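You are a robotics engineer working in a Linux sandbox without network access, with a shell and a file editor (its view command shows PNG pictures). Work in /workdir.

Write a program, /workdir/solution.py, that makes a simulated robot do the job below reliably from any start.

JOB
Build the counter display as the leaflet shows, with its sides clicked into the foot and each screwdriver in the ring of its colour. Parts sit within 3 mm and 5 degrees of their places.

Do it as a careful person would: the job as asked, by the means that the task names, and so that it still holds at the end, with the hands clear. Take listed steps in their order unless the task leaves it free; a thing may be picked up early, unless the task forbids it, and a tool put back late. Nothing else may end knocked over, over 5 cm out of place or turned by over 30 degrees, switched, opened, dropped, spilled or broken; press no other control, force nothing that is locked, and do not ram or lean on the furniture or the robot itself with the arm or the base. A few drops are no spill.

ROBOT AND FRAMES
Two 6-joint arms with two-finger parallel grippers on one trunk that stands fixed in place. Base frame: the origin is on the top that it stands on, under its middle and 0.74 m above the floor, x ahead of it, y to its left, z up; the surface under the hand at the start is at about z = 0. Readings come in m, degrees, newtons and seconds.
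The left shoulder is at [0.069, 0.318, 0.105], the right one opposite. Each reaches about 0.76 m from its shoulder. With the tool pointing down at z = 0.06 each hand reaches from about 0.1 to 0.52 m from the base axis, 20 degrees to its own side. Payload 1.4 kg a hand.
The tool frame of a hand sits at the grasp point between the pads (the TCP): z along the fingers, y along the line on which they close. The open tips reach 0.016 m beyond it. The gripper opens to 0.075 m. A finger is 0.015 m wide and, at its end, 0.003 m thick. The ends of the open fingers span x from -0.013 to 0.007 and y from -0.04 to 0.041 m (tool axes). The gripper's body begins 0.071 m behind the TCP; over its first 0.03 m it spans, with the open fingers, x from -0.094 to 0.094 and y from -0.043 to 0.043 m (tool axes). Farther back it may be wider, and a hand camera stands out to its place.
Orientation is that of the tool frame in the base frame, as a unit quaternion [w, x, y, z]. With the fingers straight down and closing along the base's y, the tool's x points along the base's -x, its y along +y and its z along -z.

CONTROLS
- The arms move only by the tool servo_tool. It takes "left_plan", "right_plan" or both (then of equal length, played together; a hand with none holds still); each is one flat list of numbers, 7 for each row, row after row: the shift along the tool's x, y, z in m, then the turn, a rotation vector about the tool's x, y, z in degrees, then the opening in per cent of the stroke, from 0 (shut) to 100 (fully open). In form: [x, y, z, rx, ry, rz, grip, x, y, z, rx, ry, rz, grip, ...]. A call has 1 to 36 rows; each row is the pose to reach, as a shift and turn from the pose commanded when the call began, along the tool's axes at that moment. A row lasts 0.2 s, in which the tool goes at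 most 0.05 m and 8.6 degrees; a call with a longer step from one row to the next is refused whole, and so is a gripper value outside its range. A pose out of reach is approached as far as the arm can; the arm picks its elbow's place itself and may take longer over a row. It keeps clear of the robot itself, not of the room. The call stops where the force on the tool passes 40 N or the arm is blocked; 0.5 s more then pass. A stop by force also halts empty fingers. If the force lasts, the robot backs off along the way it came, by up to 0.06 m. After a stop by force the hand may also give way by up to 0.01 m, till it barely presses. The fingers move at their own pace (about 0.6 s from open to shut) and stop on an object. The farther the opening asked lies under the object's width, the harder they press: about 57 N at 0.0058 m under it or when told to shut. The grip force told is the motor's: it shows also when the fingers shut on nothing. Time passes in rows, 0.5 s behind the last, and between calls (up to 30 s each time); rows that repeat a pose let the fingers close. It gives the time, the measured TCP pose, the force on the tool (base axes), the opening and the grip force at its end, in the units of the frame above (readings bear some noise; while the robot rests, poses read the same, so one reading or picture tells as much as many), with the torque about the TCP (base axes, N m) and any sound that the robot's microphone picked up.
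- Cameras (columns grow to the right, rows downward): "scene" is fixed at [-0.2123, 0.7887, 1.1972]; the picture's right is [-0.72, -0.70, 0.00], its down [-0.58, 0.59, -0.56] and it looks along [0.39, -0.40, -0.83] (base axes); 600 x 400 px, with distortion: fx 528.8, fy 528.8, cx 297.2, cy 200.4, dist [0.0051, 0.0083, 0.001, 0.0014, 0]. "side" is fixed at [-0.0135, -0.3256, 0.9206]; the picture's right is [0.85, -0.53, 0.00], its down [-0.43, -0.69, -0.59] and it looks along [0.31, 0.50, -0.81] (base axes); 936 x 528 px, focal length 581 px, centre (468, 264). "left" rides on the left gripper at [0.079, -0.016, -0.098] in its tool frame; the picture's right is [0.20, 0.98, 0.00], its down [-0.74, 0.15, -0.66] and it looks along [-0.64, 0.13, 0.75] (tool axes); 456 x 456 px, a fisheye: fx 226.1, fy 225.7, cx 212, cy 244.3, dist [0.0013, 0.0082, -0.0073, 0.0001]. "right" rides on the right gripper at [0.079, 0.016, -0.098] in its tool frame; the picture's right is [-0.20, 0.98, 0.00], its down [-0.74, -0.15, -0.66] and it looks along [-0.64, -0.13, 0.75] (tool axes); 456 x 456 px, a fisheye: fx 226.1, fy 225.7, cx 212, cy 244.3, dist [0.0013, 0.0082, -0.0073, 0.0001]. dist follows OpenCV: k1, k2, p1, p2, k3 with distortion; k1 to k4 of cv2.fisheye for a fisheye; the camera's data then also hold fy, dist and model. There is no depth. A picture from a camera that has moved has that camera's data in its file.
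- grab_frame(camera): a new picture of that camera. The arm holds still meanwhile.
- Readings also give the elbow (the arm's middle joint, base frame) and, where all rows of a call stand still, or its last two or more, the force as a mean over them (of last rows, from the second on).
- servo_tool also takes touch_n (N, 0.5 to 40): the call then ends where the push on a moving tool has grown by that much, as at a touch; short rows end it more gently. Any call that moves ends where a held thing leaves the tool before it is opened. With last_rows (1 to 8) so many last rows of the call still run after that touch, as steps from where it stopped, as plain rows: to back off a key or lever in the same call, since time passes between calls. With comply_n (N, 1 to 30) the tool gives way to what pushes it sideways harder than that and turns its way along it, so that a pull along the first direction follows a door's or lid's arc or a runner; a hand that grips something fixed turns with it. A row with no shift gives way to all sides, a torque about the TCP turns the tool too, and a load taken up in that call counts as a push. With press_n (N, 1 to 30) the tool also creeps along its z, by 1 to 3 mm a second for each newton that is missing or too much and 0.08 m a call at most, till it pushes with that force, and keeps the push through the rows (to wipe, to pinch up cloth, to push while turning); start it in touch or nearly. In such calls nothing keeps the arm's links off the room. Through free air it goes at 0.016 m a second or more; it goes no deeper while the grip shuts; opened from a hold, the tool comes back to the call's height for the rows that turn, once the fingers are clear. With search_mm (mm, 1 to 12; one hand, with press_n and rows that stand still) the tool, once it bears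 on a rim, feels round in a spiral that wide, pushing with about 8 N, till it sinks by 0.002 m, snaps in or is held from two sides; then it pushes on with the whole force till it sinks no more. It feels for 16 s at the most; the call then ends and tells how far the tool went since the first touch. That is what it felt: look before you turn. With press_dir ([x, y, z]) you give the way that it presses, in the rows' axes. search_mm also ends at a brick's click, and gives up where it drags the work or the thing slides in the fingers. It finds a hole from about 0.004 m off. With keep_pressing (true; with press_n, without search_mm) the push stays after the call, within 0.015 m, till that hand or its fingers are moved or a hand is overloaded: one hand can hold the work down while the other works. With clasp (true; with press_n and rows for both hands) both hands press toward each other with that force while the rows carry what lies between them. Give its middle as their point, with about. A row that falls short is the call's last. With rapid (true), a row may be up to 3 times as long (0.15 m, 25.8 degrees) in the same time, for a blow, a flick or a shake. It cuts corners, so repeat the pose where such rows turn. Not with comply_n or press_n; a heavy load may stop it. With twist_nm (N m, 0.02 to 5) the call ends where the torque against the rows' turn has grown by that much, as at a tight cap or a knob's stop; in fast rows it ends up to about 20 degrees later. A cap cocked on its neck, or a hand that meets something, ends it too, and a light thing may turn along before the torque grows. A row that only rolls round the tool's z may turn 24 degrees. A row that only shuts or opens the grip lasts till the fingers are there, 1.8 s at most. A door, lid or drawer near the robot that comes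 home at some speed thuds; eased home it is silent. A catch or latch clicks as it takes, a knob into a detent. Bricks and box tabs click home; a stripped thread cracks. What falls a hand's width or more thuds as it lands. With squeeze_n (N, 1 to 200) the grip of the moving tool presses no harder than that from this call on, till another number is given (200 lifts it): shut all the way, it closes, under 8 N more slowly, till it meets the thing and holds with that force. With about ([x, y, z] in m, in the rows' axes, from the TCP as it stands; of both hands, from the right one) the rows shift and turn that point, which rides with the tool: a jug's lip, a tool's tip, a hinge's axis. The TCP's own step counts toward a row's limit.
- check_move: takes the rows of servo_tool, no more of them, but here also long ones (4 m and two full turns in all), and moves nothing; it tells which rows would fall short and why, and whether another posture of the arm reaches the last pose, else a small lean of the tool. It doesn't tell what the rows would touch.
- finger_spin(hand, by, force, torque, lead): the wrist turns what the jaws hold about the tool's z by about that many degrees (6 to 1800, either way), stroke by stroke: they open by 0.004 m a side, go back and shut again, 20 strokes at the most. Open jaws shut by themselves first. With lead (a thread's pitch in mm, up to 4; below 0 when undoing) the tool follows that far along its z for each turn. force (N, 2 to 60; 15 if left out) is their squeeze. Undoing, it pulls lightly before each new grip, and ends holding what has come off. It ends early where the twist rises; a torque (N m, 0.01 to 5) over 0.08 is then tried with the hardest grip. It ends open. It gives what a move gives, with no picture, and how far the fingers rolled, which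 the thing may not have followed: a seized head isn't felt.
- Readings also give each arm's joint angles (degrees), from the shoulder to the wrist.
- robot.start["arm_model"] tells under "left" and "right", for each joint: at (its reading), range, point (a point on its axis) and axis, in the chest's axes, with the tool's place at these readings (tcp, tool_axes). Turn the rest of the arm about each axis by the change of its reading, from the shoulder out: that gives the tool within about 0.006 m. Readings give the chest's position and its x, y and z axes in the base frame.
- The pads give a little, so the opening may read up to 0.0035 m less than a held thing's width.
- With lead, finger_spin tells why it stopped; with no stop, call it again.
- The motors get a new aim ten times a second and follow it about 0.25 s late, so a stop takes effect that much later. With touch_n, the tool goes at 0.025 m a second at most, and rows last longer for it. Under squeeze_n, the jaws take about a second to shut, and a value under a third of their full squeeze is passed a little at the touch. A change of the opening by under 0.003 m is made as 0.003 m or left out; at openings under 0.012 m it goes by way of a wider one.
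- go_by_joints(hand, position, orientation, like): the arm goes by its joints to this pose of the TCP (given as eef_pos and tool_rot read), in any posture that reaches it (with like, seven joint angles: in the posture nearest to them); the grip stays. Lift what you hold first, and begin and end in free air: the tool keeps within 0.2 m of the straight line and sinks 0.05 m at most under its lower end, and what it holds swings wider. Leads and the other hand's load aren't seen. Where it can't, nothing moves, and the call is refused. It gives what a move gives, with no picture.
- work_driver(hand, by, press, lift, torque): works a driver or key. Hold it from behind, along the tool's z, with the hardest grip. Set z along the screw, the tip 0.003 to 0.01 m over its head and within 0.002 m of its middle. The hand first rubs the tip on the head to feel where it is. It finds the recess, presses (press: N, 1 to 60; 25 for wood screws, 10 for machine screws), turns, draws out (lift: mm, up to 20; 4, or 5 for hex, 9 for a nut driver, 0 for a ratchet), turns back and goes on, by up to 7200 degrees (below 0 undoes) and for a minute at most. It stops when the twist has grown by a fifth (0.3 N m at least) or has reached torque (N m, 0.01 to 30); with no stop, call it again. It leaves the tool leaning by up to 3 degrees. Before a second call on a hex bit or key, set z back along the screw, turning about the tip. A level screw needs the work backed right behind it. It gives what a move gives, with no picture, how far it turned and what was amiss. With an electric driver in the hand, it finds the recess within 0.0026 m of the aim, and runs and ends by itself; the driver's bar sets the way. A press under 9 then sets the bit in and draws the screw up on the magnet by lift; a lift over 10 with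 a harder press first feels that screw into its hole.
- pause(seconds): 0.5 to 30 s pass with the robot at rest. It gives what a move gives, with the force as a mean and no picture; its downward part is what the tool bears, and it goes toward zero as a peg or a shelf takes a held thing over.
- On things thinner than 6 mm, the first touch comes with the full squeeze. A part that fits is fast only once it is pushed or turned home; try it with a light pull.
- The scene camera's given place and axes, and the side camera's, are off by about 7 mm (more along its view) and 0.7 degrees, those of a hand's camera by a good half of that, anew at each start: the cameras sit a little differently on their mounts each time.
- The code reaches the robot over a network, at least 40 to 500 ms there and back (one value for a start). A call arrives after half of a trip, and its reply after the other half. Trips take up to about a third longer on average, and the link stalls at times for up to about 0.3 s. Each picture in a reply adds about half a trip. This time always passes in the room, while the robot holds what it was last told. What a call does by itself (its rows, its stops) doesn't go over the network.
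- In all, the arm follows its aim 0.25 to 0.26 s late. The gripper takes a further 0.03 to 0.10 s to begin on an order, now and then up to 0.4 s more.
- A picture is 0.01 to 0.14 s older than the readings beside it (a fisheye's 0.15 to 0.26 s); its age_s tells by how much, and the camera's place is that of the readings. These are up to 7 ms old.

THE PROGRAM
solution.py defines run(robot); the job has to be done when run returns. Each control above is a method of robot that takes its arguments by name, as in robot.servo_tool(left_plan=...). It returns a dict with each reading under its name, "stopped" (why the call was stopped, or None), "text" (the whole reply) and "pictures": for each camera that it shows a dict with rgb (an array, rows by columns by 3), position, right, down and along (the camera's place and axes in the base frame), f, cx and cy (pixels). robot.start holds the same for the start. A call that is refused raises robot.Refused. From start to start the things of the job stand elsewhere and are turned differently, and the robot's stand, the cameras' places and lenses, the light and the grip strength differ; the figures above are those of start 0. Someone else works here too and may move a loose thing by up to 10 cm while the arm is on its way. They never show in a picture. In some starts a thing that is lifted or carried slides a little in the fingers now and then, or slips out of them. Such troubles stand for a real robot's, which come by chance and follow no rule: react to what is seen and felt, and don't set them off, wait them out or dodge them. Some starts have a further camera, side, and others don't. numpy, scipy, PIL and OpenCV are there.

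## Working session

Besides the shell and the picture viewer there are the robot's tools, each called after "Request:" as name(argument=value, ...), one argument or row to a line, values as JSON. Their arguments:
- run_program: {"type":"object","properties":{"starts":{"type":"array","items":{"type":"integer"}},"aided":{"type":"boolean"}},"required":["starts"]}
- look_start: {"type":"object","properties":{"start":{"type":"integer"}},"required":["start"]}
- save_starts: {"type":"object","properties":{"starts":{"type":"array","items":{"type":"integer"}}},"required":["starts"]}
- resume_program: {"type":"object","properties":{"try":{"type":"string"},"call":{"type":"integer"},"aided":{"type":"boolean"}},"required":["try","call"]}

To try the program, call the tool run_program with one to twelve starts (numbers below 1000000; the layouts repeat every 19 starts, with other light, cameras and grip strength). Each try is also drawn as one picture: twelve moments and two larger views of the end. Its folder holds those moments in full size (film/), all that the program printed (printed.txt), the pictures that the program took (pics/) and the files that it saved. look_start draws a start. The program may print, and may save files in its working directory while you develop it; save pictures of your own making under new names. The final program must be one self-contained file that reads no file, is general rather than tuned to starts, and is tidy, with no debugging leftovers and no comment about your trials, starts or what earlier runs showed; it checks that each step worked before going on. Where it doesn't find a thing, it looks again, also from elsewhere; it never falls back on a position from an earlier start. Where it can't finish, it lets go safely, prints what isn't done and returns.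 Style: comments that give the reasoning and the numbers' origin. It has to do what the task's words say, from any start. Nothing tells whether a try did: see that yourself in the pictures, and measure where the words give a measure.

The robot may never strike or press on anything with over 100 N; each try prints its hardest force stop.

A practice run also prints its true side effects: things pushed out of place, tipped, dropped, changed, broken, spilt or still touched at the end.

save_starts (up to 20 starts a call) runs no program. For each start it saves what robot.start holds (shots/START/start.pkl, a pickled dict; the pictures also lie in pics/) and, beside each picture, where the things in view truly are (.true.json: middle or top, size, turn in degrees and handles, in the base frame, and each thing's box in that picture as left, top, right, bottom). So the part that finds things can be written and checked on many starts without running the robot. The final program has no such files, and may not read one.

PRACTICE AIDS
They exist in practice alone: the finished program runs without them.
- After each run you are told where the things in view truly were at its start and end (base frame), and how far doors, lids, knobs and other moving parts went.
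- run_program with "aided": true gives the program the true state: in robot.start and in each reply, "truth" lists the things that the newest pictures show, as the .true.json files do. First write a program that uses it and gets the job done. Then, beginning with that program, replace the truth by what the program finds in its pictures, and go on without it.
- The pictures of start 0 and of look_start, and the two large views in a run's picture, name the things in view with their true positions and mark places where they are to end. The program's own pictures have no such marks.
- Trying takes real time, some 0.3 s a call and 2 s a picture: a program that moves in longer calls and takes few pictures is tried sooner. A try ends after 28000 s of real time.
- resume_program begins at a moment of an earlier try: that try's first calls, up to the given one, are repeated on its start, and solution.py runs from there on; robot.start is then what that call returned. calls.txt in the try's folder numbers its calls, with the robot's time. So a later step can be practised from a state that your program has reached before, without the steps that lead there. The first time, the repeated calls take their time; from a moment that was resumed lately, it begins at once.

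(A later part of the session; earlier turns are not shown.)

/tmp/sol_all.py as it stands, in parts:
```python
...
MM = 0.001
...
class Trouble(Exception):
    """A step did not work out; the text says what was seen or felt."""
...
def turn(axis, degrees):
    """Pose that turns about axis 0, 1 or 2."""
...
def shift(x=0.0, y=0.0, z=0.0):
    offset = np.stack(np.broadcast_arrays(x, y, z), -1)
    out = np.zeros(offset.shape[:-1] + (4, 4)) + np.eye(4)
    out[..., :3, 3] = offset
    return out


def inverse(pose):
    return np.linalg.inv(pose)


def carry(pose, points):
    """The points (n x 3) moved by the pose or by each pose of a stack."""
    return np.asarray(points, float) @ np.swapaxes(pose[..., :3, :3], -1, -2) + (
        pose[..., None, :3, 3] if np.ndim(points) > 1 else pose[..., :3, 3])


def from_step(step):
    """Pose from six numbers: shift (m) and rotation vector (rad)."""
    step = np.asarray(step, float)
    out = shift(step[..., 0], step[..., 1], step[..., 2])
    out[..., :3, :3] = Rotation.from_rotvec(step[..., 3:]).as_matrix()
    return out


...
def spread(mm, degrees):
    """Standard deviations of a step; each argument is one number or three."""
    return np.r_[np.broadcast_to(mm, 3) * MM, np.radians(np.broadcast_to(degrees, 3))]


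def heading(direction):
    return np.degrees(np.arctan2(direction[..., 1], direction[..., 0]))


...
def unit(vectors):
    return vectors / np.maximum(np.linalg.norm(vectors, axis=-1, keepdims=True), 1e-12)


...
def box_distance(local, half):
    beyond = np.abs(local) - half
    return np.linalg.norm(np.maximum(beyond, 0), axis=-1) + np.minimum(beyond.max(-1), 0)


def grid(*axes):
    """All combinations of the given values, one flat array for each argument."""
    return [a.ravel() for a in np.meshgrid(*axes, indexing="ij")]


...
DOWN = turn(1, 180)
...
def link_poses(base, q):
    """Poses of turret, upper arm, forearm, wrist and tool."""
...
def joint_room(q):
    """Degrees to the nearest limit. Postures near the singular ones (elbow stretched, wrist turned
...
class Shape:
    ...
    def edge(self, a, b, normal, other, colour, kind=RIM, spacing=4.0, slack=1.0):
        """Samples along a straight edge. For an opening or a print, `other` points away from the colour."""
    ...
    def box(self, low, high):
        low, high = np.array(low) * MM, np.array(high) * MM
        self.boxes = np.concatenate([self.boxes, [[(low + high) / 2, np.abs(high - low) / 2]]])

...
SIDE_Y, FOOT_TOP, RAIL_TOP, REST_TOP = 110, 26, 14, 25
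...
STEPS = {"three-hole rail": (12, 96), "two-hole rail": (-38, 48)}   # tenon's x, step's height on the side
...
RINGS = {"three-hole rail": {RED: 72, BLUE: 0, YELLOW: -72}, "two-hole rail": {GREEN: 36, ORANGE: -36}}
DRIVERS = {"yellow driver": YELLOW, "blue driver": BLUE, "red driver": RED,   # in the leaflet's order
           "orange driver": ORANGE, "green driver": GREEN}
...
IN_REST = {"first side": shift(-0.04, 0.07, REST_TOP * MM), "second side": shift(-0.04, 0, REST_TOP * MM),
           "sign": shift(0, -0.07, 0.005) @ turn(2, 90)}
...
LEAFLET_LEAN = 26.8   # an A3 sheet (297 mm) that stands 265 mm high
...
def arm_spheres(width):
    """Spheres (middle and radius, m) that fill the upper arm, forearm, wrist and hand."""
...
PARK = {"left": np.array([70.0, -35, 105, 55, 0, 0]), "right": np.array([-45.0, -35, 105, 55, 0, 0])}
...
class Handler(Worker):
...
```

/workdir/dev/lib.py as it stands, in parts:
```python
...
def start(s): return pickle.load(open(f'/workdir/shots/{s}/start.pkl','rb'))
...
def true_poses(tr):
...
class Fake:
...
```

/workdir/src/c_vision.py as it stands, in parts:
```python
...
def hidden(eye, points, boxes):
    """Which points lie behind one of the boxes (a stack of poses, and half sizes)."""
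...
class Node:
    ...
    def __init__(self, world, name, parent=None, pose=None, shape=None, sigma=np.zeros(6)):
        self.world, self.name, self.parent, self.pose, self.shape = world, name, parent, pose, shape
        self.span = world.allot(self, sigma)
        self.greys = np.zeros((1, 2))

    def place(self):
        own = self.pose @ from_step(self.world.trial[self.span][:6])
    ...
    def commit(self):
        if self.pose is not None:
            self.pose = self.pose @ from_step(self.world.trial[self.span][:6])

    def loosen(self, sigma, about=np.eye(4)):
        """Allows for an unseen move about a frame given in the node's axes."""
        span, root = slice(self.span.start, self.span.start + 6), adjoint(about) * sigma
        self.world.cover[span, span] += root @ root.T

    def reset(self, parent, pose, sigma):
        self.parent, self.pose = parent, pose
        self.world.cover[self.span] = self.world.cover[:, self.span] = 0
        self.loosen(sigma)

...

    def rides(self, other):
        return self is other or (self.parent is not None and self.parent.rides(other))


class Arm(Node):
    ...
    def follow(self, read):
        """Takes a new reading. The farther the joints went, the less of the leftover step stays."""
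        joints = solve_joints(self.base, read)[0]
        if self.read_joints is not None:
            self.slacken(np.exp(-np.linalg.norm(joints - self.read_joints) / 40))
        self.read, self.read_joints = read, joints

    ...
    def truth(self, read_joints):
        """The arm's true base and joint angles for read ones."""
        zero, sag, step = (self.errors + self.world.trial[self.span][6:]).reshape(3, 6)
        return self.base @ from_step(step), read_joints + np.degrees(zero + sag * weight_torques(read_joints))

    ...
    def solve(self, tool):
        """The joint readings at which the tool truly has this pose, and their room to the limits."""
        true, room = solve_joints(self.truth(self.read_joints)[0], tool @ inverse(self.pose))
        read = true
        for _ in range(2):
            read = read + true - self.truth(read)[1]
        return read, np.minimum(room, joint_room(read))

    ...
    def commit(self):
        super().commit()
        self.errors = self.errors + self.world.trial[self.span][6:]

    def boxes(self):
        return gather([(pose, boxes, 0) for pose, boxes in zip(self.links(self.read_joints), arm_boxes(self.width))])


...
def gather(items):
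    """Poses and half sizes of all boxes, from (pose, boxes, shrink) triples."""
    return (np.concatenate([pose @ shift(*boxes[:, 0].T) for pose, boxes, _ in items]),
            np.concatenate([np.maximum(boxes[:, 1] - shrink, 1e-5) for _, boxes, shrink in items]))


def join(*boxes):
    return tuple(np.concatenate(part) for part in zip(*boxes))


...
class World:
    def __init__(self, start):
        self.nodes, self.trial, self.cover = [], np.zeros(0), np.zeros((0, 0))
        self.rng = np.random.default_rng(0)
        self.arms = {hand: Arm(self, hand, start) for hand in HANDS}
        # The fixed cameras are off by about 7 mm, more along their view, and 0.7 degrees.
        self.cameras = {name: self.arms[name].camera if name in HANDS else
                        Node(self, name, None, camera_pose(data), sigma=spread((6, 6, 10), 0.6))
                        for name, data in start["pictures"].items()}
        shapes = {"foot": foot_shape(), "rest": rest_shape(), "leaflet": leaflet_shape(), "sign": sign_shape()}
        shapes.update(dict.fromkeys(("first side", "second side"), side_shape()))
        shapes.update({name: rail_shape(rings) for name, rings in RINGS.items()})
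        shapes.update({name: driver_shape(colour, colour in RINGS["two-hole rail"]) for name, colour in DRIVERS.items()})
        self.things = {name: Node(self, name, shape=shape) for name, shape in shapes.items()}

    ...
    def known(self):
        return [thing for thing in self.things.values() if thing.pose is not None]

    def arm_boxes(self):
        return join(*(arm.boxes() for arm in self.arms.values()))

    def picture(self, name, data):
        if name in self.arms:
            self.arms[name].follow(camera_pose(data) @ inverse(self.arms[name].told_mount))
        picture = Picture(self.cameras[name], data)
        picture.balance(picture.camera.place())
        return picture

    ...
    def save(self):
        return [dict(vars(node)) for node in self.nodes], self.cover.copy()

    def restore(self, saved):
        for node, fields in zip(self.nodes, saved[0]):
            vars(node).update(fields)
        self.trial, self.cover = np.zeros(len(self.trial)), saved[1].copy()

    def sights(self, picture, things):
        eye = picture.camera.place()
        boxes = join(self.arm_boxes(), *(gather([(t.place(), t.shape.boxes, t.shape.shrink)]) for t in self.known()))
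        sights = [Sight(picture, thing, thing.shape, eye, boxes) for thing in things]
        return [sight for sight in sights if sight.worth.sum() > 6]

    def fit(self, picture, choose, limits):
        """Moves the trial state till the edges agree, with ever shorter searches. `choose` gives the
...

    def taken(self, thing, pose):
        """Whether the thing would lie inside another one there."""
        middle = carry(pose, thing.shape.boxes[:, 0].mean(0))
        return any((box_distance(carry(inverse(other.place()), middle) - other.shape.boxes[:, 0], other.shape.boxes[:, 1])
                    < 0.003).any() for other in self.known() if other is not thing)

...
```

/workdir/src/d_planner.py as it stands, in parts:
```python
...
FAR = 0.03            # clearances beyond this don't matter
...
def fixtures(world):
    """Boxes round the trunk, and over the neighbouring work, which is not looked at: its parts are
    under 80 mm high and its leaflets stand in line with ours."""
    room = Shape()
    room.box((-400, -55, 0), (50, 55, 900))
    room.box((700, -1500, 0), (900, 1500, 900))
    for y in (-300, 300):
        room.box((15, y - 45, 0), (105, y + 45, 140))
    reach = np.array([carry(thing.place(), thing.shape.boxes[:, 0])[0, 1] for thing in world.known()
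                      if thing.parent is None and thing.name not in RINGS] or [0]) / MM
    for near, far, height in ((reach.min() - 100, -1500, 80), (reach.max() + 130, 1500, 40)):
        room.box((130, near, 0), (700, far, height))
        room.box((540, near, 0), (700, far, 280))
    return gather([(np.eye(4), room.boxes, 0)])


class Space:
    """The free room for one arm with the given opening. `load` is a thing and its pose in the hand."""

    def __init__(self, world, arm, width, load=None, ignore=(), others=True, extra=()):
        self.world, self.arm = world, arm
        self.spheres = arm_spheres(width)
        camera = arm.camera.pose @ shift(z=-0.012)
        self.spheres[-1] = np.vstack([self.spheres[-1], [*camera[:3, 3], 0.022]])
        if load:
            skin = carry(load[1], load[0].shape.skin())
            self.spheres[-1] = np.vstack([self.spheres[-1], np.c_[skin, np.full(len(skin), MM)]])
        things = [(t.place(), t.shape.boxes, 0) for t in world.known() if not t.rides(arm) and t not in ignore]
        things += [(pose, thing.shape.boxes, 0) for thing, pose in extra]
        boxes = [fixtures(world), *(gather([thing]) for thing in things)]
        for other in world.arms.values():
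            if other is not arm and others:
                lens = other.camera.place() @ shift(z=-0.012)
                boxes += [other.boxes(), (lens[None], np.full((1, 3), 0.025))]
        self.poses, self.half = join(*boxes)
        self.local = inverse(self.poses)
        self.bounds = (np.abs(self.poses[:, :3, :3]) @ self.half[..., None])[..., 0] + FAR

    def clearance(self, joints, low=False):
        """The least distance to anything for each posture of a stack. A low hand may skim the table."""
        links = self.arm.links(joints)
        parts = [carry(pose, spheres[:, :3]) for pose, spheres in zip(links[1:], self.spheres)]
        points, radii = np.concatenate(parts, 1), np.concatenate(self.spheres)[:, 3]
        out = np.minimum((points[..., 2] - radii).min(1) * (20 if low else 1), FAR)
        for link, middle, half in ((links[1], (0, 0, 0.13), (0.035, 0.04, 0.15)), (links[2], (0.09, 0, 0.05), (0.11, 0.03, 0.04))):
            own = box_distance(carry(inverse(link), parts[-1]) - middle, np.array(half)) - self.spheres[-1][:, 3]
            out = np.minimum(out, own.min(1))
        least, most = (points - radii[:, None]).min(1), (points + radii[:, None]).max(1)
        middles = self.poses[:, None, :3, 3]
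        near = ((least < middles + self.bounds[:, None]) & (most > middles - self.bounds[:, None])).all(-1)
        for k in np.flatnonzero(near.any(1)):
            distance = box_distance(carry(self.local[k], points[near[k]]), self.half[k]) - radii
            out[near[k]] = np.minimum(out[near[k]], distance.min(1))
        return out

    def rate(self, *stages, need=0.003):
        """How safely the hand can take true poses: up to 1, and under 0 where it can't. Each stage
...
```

View /workdir/v/a.png

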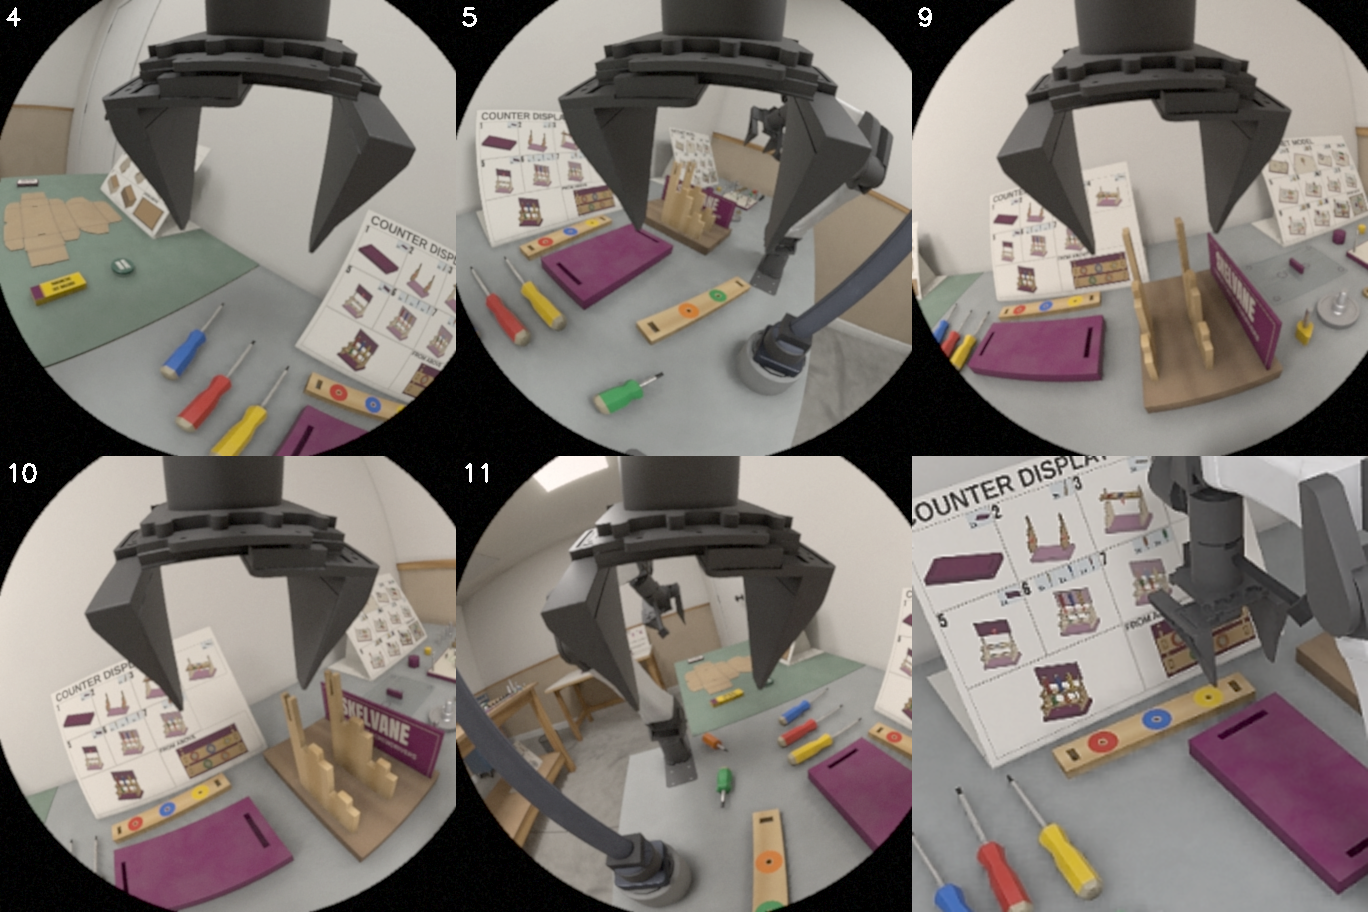

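```bash
cd /workdir; cat > src/f_grasps.py <<'E'
# ---------------------------------------------------------------------------------------------
# Ways to hold each part, and the choice among them
# ---------------------------------------------------------------------------------------------

TIP_REACH, TIP_FRONT = 0.016, 0.007   # the fingers' ends in the tool's z and x
GOOD = 0.35   # a rating (see Space.rate) that leaves room for the errors of a real grip


class Holds:
    """Tool poses in a thing's axes, each with a cost. `width` is the thing's between the pads,
    `opening` the fingers' on the way in, `lift` how far up it is free, `back` how far the hand
    draws back till the fingers are clear of it."""

    def __init__(self, poses, costs, width, opening, lift, back):
        self.poses, self.costs = poses, costs
        self.width, self.opening, self.lift, self.back = width, opening, lift, back


def tilted(degrees):
    """Fingers down, then tilted toward +x; the camera is on the side of -x."""
    return turn(1, -degrees) @ DOWN


def tip_depth(tilt):
    """How far the fingers' ends lie under the TCP."""
    return TIP_REACH * np.cos(np.radians(tilt)) + TIP_FRONT * np.abs(np.sin(np.radians(tilt)))


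def foot_holds():
    """By the 15 mm wall between a slot and the end, with one finger 15 mm deep in the slot."""
    end, way = grid([-1, 1], [0, 180])
    return Holds(shift(0, end * 0.1225, 0.027) @ turn(2, way) @ DOWN, np.zeros(4), 0.015, 0.021, 0.04, 0.03)


def side_holds():
    """By the upper step, right over the tab, so that the push for the click goes straight."""
    x, z, tilt = grid([-0.005, 0.003, 0.012], [0.08, 0.088], np.arange(10, 56, 5))
    return Holds(shift(x, 0, z) @ tilted(tilt), np.abs(tilt - 30) / 60 + np.abs(x) * 10, 0.009, 0.032, 0.03, 0.04)


def rail_holds(lean):
    """Across its width, with the lower tip 3 mm over the table. The hand may lean to the rail's front."""
    y, way, tilt = grid(np.arange(-0.075, 0.076, 0.015), [-90, 90], np.arange(-30, 41, 10))
    height = 0.003 + tip_depth(tilt) + 0.02 * np.radians(lean)
    # Gripped a little toward the camera's far end, both slots are in the picture.
    costs = np.abs(y + 0.015 * np.sign(way)) * 8 + np.abs(tilt) / (40 if lean else 100)
    return Holds(shift(0, y, height) @ turn(1, -lean) @ turn(2, way) @ tilted(tilt), costs, 0.04, 0.058, 0.025, 0.025)


def sign_holds():
    """By its upper edge. Off the middle, its weight twists it in the pads."""
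    y, way, tilt = grid(np.arange(-0.12, 0.121, 0.02), [-90, 90], np.arange(-30, 91, 5))
    costs = np.abs(y) * 4 + np.abs(tilt) / 300
    return Holds(shift(0, y, 0.098) @ turn(2, way) @ tilted(tilt), costs, 0.005, 0.03, 0.03, 0.035)


def driver_holds(shape):
    """By the handle's thick part, across the corners that stand out as it lies."""
    along, way, tilt = grid([0.034] if shape.butt < 0.08 else [0.058, 0.072], [0, 180], [-20, -10, 0, 10, 20, 27, 33])
    lying = shift(-along, 0, 0.002 + tip_depth(tilt)) @ turn(2, way) @ tilted(-tilt)
    # With the camera on the tip's side and the fingers tilted that way, the shaft is in the picture.
    costs = (way == 0) * 0.6 + np.abs(np.where(way == 0, tilt, -tilt) - 30) / 100 + np.abs(along - 0.6 * shape.butt) * 5
    return Holds(inverse(shape.stances[0][0]) @ lying, costs, 0.027, 0.048, 0.03, 0.035)


def holds_for(thing):
    if thing.name in DRIVERS:
        return driver_holds(thing.shape)
    if thing.name in RINGS:
        # The lower rail ends 10 mm before the upper one, where a finger is 12 to 18 mm thick.
        return rail_holds(9 if thing.name == "two-hole rail" else 0)
    return {"foot": foot_holds, "sign": sign_holds}.get(thing.name, side_holds)()


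def up(height):
    return shift(z=height)


def worth(*ratings):
    """Ratings of the stages of one plan as one number: mostly the worst counts."""
    least = np.minimum.reduce(np.broadcast_arrays(*ratings))
    return np.where(least > 0, least + sum(ratings) / (2 * len(ratings)), -np.inf)


class Planner:
    """Rates the ways to bring one thing to one of its goals (true poses), coming down from `rise` over it."""

    def __init__(self, world, thing, goals, rise, ignore=()):
        self.world, self.thing, self.holds = world, thing, holds_for(thing)
        self.goals, self.rise, self.ignore = goals, rise, [thing, *ignore]
        self.arms = list(world.arms.values())
        # How each hold would do at the best of the goals.
        self.wanted = {arm: self.places(arm, self.holds.poses).max(1) for arm in self.arms}

    def space(self, arm, width, **options):
        return Space(self.world, arm, width, others=False, **{"ignore": [self.thing], **options})

    def places(self, arm, holds):
        """Ratings by hold and goal."""
        tools = (self.goals @ holds[:, None]).reshape(-1, 4, 4)
        space = self.space(arm, self.holds.width + 0.008, ignore=self.ignore)
        return space.rate(up(self.rise) @ tools, tools, up(self.rise / 2) @ tools,
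                          tools @ shift(z=-self.holds.back)).reshape(len(holds), -1)

    def picks(self, arm, tools):
        """Ratings of these tool poses for taking the thing up or laying it down."""
        return self.space(arm, self.holds.opening).rate(
            tools, tools @ shift(z=-self.holds.back), up(self.holds.lift) @ tools, need=0.001)

    def fits(self, arm):
        """How clear the rest of the hand stays of the thing itself, by hold."""
        spheres = self.space(arm, self.holds.opening).spheres[-1]
        spheres, boxes = spheres[spheres[:, 2] < -0.06], self.thing.shape.boxes
        points = carry(self.holds.poses, spheres[:, :3])[:, :, None] - boxes[:, 0]
        return np.minimum(((box_distance(points, boxes[:, 1]).min(2) - spheres[:, 3]).min(1) - 0.002) / 0.008, 1)

    def pick(self):
        """The arm and hold to take the thing with: one that reaches a goal, or else one that reaches
        a spot from where another does."""
        holds, place = self.holds, self.thing.place()
        picks = np.array([np.minimum(self.picks(arm, place @ holds.poses), self.fits(arm)) for arm in self.arms])
        wanted = np.array([self.wanted[arm] for arm in self.arms])
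        scores = worth(picks, wanted) - holds.costs
        if np.minimum(picks, wanted).flat[scores.argmax()] < GOOD:
            onward = np.ones(picks.shape)
            if self.thing.name in RINGS or self.thing.name in DRIVERS:
                spots, ratings = self.spots()
                for k, arm in enumerate(self.arms):
                    best = np.argsort(holds.costs - picks[k])[:16]
                    lays = self.picks(arm, (spots @ holds.poses[best, None]).reshape(-1, 4, 4)).reshape(len(best), -1)
                    onward[k] = 0
                    onward[k, best] = np.minimum(lays, ratings).max(1, initial=0)
            scores = np.maximum(scores, worth(picks, onward) - 0.5 * holds.costs - 0.8)
        if not np.isfinite(scores.max()):
            raise Trouble(f"no hand can take the {self.thing.name} where it is")
        arm, hold = np.unravel_index(scores.argmax(), scores.shape)
        return self.arms[arm], holds.poses[hold]

    def spots(self):
        """Free places on the table and on the rest, each rated by how well the thing could go on from there."""
        world, thing, rng, count = self.world, self.thing, self.world.rng, 1200
        stance, skin = thing.shape.stances[0][0], thing.shape.skin(0.02)
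        level = np.concatenate([
            shift(rng.uniform(0.1, 0.48, count), rng.uniform(*world.breadth, count)) @ turn(2, rng.uniform(-180, 180, count)),
            world.things["rest"].place() @ shift(rng.uniform(-0.06, 0.06, 60), rng.uniform(-0.03, 0.06, 60), REST_TOP * MM)
            @ turn(2, rng.choice([0, 180], 60) + rng.uniform(-20, 20, 60))])
        space = self.space(self.arms[0], 0)
        points = carry(level @ stance, skin)
        points[..., 2] = level[:, None, 2, 3] + 0.013   # just clear of what it lies on
        spots = (level @ stance)[space.distance(points, np.zeros(len(skin))) > 0.012][-250:]
        ratings = np.zeros(len(spots))
        for arm in self.arms:
            best = np.argsort(self.holds.costs - np.minimum(self.wanted[arm], self.fits(arm)))[:12]
            best = best[self.wanted[arm][best] > 0]
            if len(best):
                picks = self.picks(arm, (spots @ self.holds.poses[best, None]).reshape(-1, 4, 4)).reshape(len(best), -1)
                ratings = np.maximum(ratings, (np.minimum(picks, self.wanted[arm][best, None])
                                               * (1 - 0.5 * self.holds.costs[best, None])).max(0))
        order = np.argsort(-ratings)[:100]
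        return spots[order], ratings[order]

    def spot(self):
        """Where the hand that holds the thing should lay it down."""
        spots, ratings = self.spots()
        scores = worth(self.picks(self.thing.parent, spots @ inverse(self.thing.pose)), ratings)
        if not len(spots) or not np.isfinite(scores.max()):
            raise Trouble(f"no place to lay the {self.thing.name} down")
        return spots[scores.argmax()]

    def meeting(self, giver, taker):
        """Where one hand should hold the thing out, and the other's hold. Where no hold of the taker's
        reaches a goal, it takes one from which the giver can take it back better."""
        world, holds, rng, count = self.world, self.holds, self.world.rng, 1500
        given = inverse(self.thing.pose)
        apart = hands_apart(given[None], holds.poses, holds.opening)[0]
        ratings = np.minimum(self.wanted[taker], self.fits(taker))
        if np.minimum(ratings, apart).max() < GOOD:
            then = np.minimum(self.wanted[giver], self.fits(giver))
            best = np.argsort(holds.costs - then)[:10]
            ratings = np.minimum(hands_apart(holds.poses[best], holds.poses, holds.opening), then[best, None]).max(0)
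            ratings = np.minimum(ratings, self.fits(taker))
        scores = worth(ratings, apart) - holds.costs
        poses = (shift(rng.uniform(0.18, 0.45, count), rng.uniform(-0.2, 0.2, count), rng.uniform(0.06, 0.3, count))
                 @ turn(2, rng.uniform(-180, 180, count)) @ turn(0, rng.normal(0, 25, count)))
        loaded = self.space(giver, holds.opening, load=(self.thing, self.thing.pose))
        poses = poses[loaded.rate(poses @ given, poses @ given @ shift(z=-holds.back), need=0.02) > 0.7]
        for k in np.argsort(-scores)[:min(25, np.isfinite(scores).sum())]:
            stages = [poses @ holds.poses[k] @ shift(z=-back) for back in (0, holds.back + 0.03)]
            rated = self.space(taker, holds.opening).rate(*stages, need=0.02)
            for j in np.argsort(-rated)[:min(8, (rated > 0.7).sum())]:
                there = giver.solve(poses[j] @ given)[0]
                space = Space(world, taker, holds.opening, other_joints=there, ignore=[self.thing])
                if space.rate(*(stage[[j]] for stage in stages), need=0.008)[0] > 0.5:
                    return poses[j], holds.poses[k]
        raise Trouble(f"no way to hand the {self.thing.name} over")


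def hands_apart(first, second, opening):
    """Ratings of the room between two hands on one thing, for each pair of holds."""
    spheres = np.vstack([arm_spheres(opening)[-1], [0.079, 0, -0.105, 0.035]])
    spheres = spheres[(spheres[:, 3] > 0.01) | (spheres[:, 2] > 0.01)]
    points = carry(second, spheres[:, :3])
    gaps = [(np.linalg.norm(points[:, :, None] - own, axis=-1) - spheres[:, 3] - spheres[:, 3, None]).min((1, 2))
            for own in carry(first, spheres[:, :3])]
    return np.minimum((np.array(gaps) - 0.015) / 0.015, 1)


def plan_view(world, arm, points, across):
    """A posture from which the hand's camera shows the points from near by, as nearly along the
    direction `across` as it can, and which leaves the other arm room to work."""
    side = 1 if arm.name == "right" else -1
    joints = world.rng.uniform([-20, -40, 30, -40, -60, -100], [90, 70, 140, 80, 60, 100], (30000, 6)) * [side, 1, 1, 1, 1, 1]
    joints = joints[joint_room(joints) > 6]
    eyes = arm.links(joints)[-1] @ arm.camera.pose
    local = carry(inverse(eyes), points)
    distance = np.linalg.norm(local, axis=-1)
    facing = np.abs(unit(points.mean(0) - eyes[:, :3, 3]) @ across)
    scores = (0.3 + facing) / np.maximum(distance.mean(1), 0.22) * ((local[..., 2] / distance).min(1) > 0.68)
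    best = np.argsort(-scores)[:min(400, (scores > 0).sum())]
    best = best[Space(world, arm, arm.width, berth=0.035).clearance(joints[best]) >= FAR - 1e-6]
    room = join(*(other.boxes() for other in world.arms.values() if other is not arm), world.boxes())
    seen = [1 - hidden(eyes[k, :3, 3], points, join(room, arm.boxes(joints[k]))).mean() for k in best]
    return joints[best[np.argmax(scores[best] * np.array(seen) ** 2)]] if len(best) else None
E
python3 - <<'E'
p='/workdir/src/d_planner.py';s=open(p).read()
a=s.index("    reach = np.array([carry(thing");b=s.index("        room.box((130, near")
s=s[:a]+"""    for near, far, height in ((world.breadth[0] / MM - 100, -1500, 80), (world.breadth[1] / MM + 130, 1500, 40)):
"""+s[b:]
s=s.replace('''    def __init__(self, world, arm, width, load=None, ignore=(), others=True, extra=()):''','''    def __init__(self, world, arm, width, load=None, ignore=(), others=True, other_joints=None, berth=0.0):''')
s=s.replace('''        things = [(t.place(), t.shape.boxes, 0) for t in world.known() if not t.rides(arm) and t not in ignore]
        things += [(pose, thing.shape.boxes, 0) for thing, pose in extra]
        boxes = [fixtures(world), *(gather([thing]) for thing in things)]
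        for other in world.arms.values():
            if other is not arm and others:
                lens = other.camera.place() @ shift(z=-0.012)
                boxes += [other.boxes(), (lens[None], np.full((1, 3), 0.025))]
''','''        boxes = [fixtures(world), *(gather([(t.place(), t.shape.boxes, 0)]) for t in world.known()
                                    if not t.rides(arm) and t not in ignore)]
        for other in world.arms.values():
            if other is not arm and others:
                joints = other.read_joints if other_joints is None else other_joints
                lens = other.links(joints)[-1] @ other.camera.pose @ shift(z=-0.012)
                poses, half = join(other.boxes(joints), (lens[None], np.full((1, 3), 0.025)))
                boxes.append((poses, half + berth))
''')
s=s.replace('''        least, most = (points - radii[:, None]).min(1)''','''        return np.minimum(out, self.distance(points, radii))

    def distance(self, points, radii):
        """The least distance to the room's boxes for each set of spheres in a stack."""
        out = np.full(len(points), FAR)
        least, most = (points - radii[:, None]).min(1)''')
s=s.replace('''    """The free room for one arm with the given opening. `load` is a thing and its pose in the hand."""''','''    """The free room for one arm with the given opening. `load` is a thing and its pose in the hand.
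    The other arm counts as it stands or at `other_joints`, and `berth` wider."""''')
open(p,'w').write(s)

p='/workdir/src/c_vision.py';s=open(p).read()
s=s.replace('''    def boxes(self):
        return gather([(pose, boxes, 0) for pose, boxes in zip(self.links(self.read_joints), arm_boxes(self.width))])''','''    def boxes(self, joints=None):
        links = self.links(self.read_joints if joints is None else joints)
        return gather([(pose, boxes, 0) for pose, boxes in zip(links, arm_boxes(self.width))])''')
s=s.replace('''        self.greys = np.zeros((1, 2))
''','''        self.greys = np.zeros((1, 2))
        self.lost = None   # where it last was, while it is missing
''')
s=s.replace('''        self.parent, self.pose = parent, pose
        self.world.cover[self.span] =''','''        self.parent, self.pose, self.lost = parent, pose, None
        self.world.cover[self.span] =''')
s=s.replace('''    def rides(self, other):''','''    def lose(self):
        self.lost, self.parent, self.pose = self.place(), None, None

    def root(self):
        return self.parent.root() if self.parent else self

    def rides(self, other):''')
s=s.replace('''        return [thing for thing in self.things.values() if thing.pose is not None]
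''','''        return [thing for thing in self.things.values() if thing.root().pose is not None]

    def boxes(self):
        return gather([(thing.place(), thing.shape.boxes, thing.shape.shrink) for thing in self.known()])
''')
s=s.replace('''        boxes = join(self.arm_boxes(), *(gather([(t.place(), t.shape.boxes, t.shape.shrink)]) for t in self.known()))
''','''        boxes = join(self.arm_boxes(), self.boxes()) if things else None
''')
s=s.replace('''        self.rng = np.random.default_rng(0)
''','''        self.rng = np.random.default_rng(0)
        self.breadth = (0.0, 0.0)   # the y of the job's outermost things
''')
s=s.replace('''                    < 0.003).any() for other in self.known() if other is not thing)''','''                    < 0.003).any() for other in self.known() if not other.rides(thing))''')
s=s.replace('''    def taken(self, thing, pose):''','''    def refit(self, picture, thing, sigma, about=np.eye(4)):
        """For a thing that may have moved farther than its edges are searched for: starts from many
        poses and keeps the one that the picture bears out best. Gives its support."""
        before = self.save()
        best, mark, support = before, 0, 0
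        for k in range(14):
            thing.pose = thing.pose @ about @ from_step(self.rng.normal(size=6) * sigma * min(k / 5, 1.3)) @ inverse(about)
            thing.loosen(sigma / 2, about)
            sights, cover = self.fit(picture, lambda: self.sights(picture, [thing]), (10, 7, 5, 3, 2, 2))
            self.commit(cover)
            if sights and sights[0].support ** 3 * sights[0].worth.sum() > 1.1 * mark:
                best, mark, support = self.save(), sights[0].support ** 3 * sights[0].worth.sum(), sights[0].support
            self.restore(before)
        self.restore(best if support > 0.55 else before)
        return support

    def taken(self, thing, pose):''')
open(p,'w').write(s)
E
cat > dev/t9.py <<'E'
from lib import *
def truth_world(s):
    st=start(s);w=Handler(Fake(st));P=true_poses(truth(s))
    if 'rest' not in P: P['rest']=P['second side']@inverse(IN_REST['second side'])
    if heading(P['foot'][:3,0])>150 or heading(P['foot'][:3,0])<-150: P['foot']=P['foot']@turn(2,180)
    if s%19==2: P['foot']=shift(.3,.33,0)
    P['leaflet']=shift(.53,P['foot'][1,3],0)@turn(1,LEAFLET_LEAN)
    for n,p in P.items(): w.things[n].reset(None,p,spread(.5,.4))
    ys=[p[1,3] for n,p in P.items() if n not in RINGS];w.world.breadth=(min(ys),max(ys))
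    for h,a in w.arms.items(): a.follow(link_poses(a.base,PARK[h])[-1])
    return w
def simulate(w,n,goals,rise,ignore=()):
    W=w.world;th=w.things[n];out=n[:3]+':';F=w.things['foot']
    try:
        for k in range(6):
            P=Planner(W,th,goals,rise,ignore)
            if th.parent in w.arms.values():
                arm=th.parent;r=P.places(arm,inverse(th.pose)[None])[0]
                if r.max()>.1: out+='%.1f'%r.max()+('t%d'%np.degrees(np.arcsin(-(goals[r.argmax()]@inverse(th.pose))[2,2])) if n in DRIVERS else '')+('c' if (goals[r.argmax()]@inverse(th.pose))[2,0]>0 and n in DRIVERS else '');break
                if n=='sign' or 'side' in n:
                    o=w.other(arm);pose,hold=P.meeting(arm,o);th.reset(o,inverse(hold),spread(.1,.1));out+='>'+o.name[0]
                else:
                    sp=P.spot();th.reset(None,sp,spread(.1,.1));out+='_'
            else:
                arm,hold=P.pick();th.reset(arm,inverse(hold),spread(.1,.1));out+=arm.name[0]
        else: out+='LOOP'
    except Trouble as e: out+='FAIL('+str(e)[:12]+')'
    th.reset(F,inverse(F.place())@goals[0],spread(.1,.1))
    return out
if __name__=='__main__':
  for s in map(int,sys.argv[1:] or range(19)):
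    w=truth_world(s);W=w.world;T=w.things;F=T['foot'].place();out=[];t0=time.time()
    do=lambda *a,**k: out.append(simulate(w,*a,**k))
    do('first side',(F@shift(0,.11,.026))[None],.035)
    do('second side',(F@shift(0,-.11,.026))[None],.035)
    for n,(x,z) in STEPS.items(): do(n,(F@shift(x*MM,0,(26+z)*MM))[None],.03,ignore=[T['three-hole rail']])
    do('sign',F@shift(.051,0,.162)@turn(2,np.array([0,180])),.047)
    for n,c in DRIVERS.items():
        r=[k for k in RINGS if c in RINGS[k]][0]
        do(n,T[r].place()@shift(0,RINGS[r][c]*MM,.014)@turn(2,np.arange(0,360,10)),T[n].shape.shaft+.012)
    print(s,F[:2,3],' '.join(out),'%.1fs'%(time.time()-t0),flush=True)
E
cd dev; python3 t9.py
```

```text
0 [0.33 0.16] fir:l1.0 sec:r1.0 thr:l1.0 two:l_l1.0 sig:rFAIL(no way to ha) yel:l_r1.0t-10 blu:l_r1.0t0 red:l0.6t20c ora:l1.0t9 gre:l1.0t26 7.5s
1 [0.33 0.37] fir:l1.0 sec:l1.0 thr:l1.0 two:l1.0 sig:lFAIL(no way to ha) yel:FAIL(no hand can ) blu:l1.0t19 red:l0.6t20c ora:l_l1.0t26 gre:l1.0t19 5.1s
2 [0.3  0.33] fir:l1.0 sec:l1.0 thr:l0.8 two:l1.0 sig:rFAIL(no way to ha) yel:l0.6t20c blu:l0.8t19 red:l1.0t19 ora:l_l0.9t32 gre:l_l1.0t26 7.9s
3 [0.35 0.16] fir:l1.0 sec:r1.0 thr:l1.0 two:l0.9 sig:r0.8 yel:l_l1.0t0 blu:l0.4t20c red:l0.6t20c ora:l1.0t9 gre:l1.0t19 5.7s
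4 [0.34 0.36] fir:l1.0 sec:l1.0 thr:l0.9 two:l1.0 sig:lFAIL(no way to ha) yel:l1.0t9 blu:l1.0t26 red:l0.6t20c ora:l_l1.0t26 gre:l_l1.0t26 7.6s
5 [0.34 0.18] fir:l1.0 sec:r1.0 thr:l1.0 two:l1.0 sig:r1.0 yel:FAIL(no hand can ) blu:l0.6t20c red:l_l1.0t0 ora:l1.0t19 gre:l1.0t26 6.3s
6 [0.36 0.34] fir:l1.0 sec:l1.0 thr:l_l0.6 two:l1.0 sig:l>r1.0 yel:l_r1.0t-10 blu:l_l1.0t0 red:l1.0t32 ora:l_l1.0t19 gre:l1.0t19 8.8s
7 [ 0.31 -0.06] fir:r1.0 sec:r1.0 thr:l1.0 two:r0.2 sig:r>l0.7 yel:r1.0t9 blu:l_r1.0t-10 red:l_l1.0t-10 ora:l1.0t19 gre:l1.0t9 9.2s
8 [0.32 0.36] fir:l1.0 sec:l1.0 thr:l0.8 two:l1.0 sig:lFAIL(no way to ha) yel:FAIL(no hand can ) blu:l_l1.0t9 red:l0.6t20c ora:l_l1.0t32 gre:l_l1.0t26 8.3s
9 [ 0.31 -0.05] fir:r1.0 sec:r1.0 thr:l1.0 two:l1.0 sig:rFAIL(no way to ha) yel:r1.0t19 blu:l0.6t20c red:l0.6t20c ora:FAIL(no hand can ) gre:l1.0t19 3.5s
10 [0.29 0.17] fir:l1.0 sec:r1.0 thr:l0.4 two:l1.0 sig:r1.0 yel:l0.6t20c blu:l0.6t20c red:l_l1.0t26 ora:l1.0t19 gre:l1.0t26 5.1s
11 [ 0.32 -0.05] fir:r1.0 sec:r1.0 thr:l1.0 two:r0.8 sig:rFAIL(no way to ha) yel:r1.0t26 blu:l0.6t20c red:l0.5t20c ora:l1.0t19 gre:l0.6t0 3.3s
12 [0.34 0.27] fir:rFAIL(no way to ha) sec:FAIL(no hand can ) thr:l1.0 two:l1.0 sig:rFAIL(no way to ha) yel:l_l1.0t0 blu:l_r1.0t-10 red:l_l1.0t19 ora:l0.9t19 gre:l0.9t26 11.0s
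13 [0.33 0.25] fir:l1.0 sec:l1.0 thr:l0.9 two:r1.0 sig:rFAIL(no way to ha) yel:l_l1.0t0 blu:l0.4t20c red:l0.6t20c ora:l_l1.0t26 gre:l0.9t26 7.3s
14 [0.35 0.12] fir:l1.0 sec:r1.0 thr:l1.0 two:l1.0 sig:r>lFAIL(no way to ha) yel:l_r1.0t-10 blu:l0.6t20c red:l0.6t20c ora:l1.0t9 gre:l1.0t19 6.4s
15 [0.33 0.26] fir:l1.0 sec:l1.0 thr:l0.6 two:l1.0 sig:r0.5 yel:l0.6t20c blu:l0.6t20c red:l0.6t20c ora:l_l1.0t26 gre:l0.7t19 4.4s
16 [0.35 0.34] fir:l1.0 sec:l1.0 thr:l1.0 two:l1.0 sig:r0.7 yel:l0.6t20c blu:l0.6t20c red:l_l1.0t0 ora:l_l1.0t26 gre:l0.4t9 6.7s
17 [0.35 0.09] fir:l1.0 sec:r1.0 thr:l1.0 two:r_l1.0 sig:rFAIL(no way to ha) yel:FAIL(no hand can ) blu:l0.6t20c red:l_r1.0t-10 ora:l1.0t9 gre:l1.0t9 7.5s
18 [ 0.34 -0.04] fir:r1.0 sec:r1.0 thr:l1.0 two:l_r1.0 sig:r1.0 yel:r1.0t32 blu:l0.6t20c red:l_l1.0t-10 ora:FAIL(no hand can ) gre:r_r1.0t0 5.7s
```

```bash
cd /workdir; ls; wc -l src/*.py dev/*.py
```

```text
dev
pics
runs
shots
solution.py
src
start0
v
   179 src/a_geometry.py
   271 src/b_shapes.py
   594 src/c_vision.py
   116 src/d_planner.py
   172 src/e_robot.py
   223 src/f_grasps.py
    70 src/g_handling.py
    45 dev/base0.py
    19 dev/col.py
    70 dev/debug.py
    34 dev/e1.py
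    45 dev/e2.py
    20 dev/e3.py
    63 dev/fing.py
    19 dev/k0.py
    68 dev/lib.py
    21 dev/m1.py
     9 dev/m2.py
    13 dev/m3.py
    11 dev/m4.py
    19 dev/m5.py
    36 dev/m6.py
     5 dev/m7.py
    11 dev/m8.py
    16 dev/plot.py
     9 dev/sheet.py
    13 dev/t1.py
    23 dev/t10.py
    11 dev/t11.py
    27 dev/t2.py
    16 dev/t3.py
    10 dev/t4.py
    26 dev/t5.py
    14 dev/t6.py
    16 dev/t7.py
     9 dev/t8.py
    41 dev/t9.py
    10 dev/tl.py
    74 dev/vis0.py
     5 dev/x1.py
    24 dev/x2.py
    17 dev/x3.py
    13 dev/x4.py
  2507 total
```

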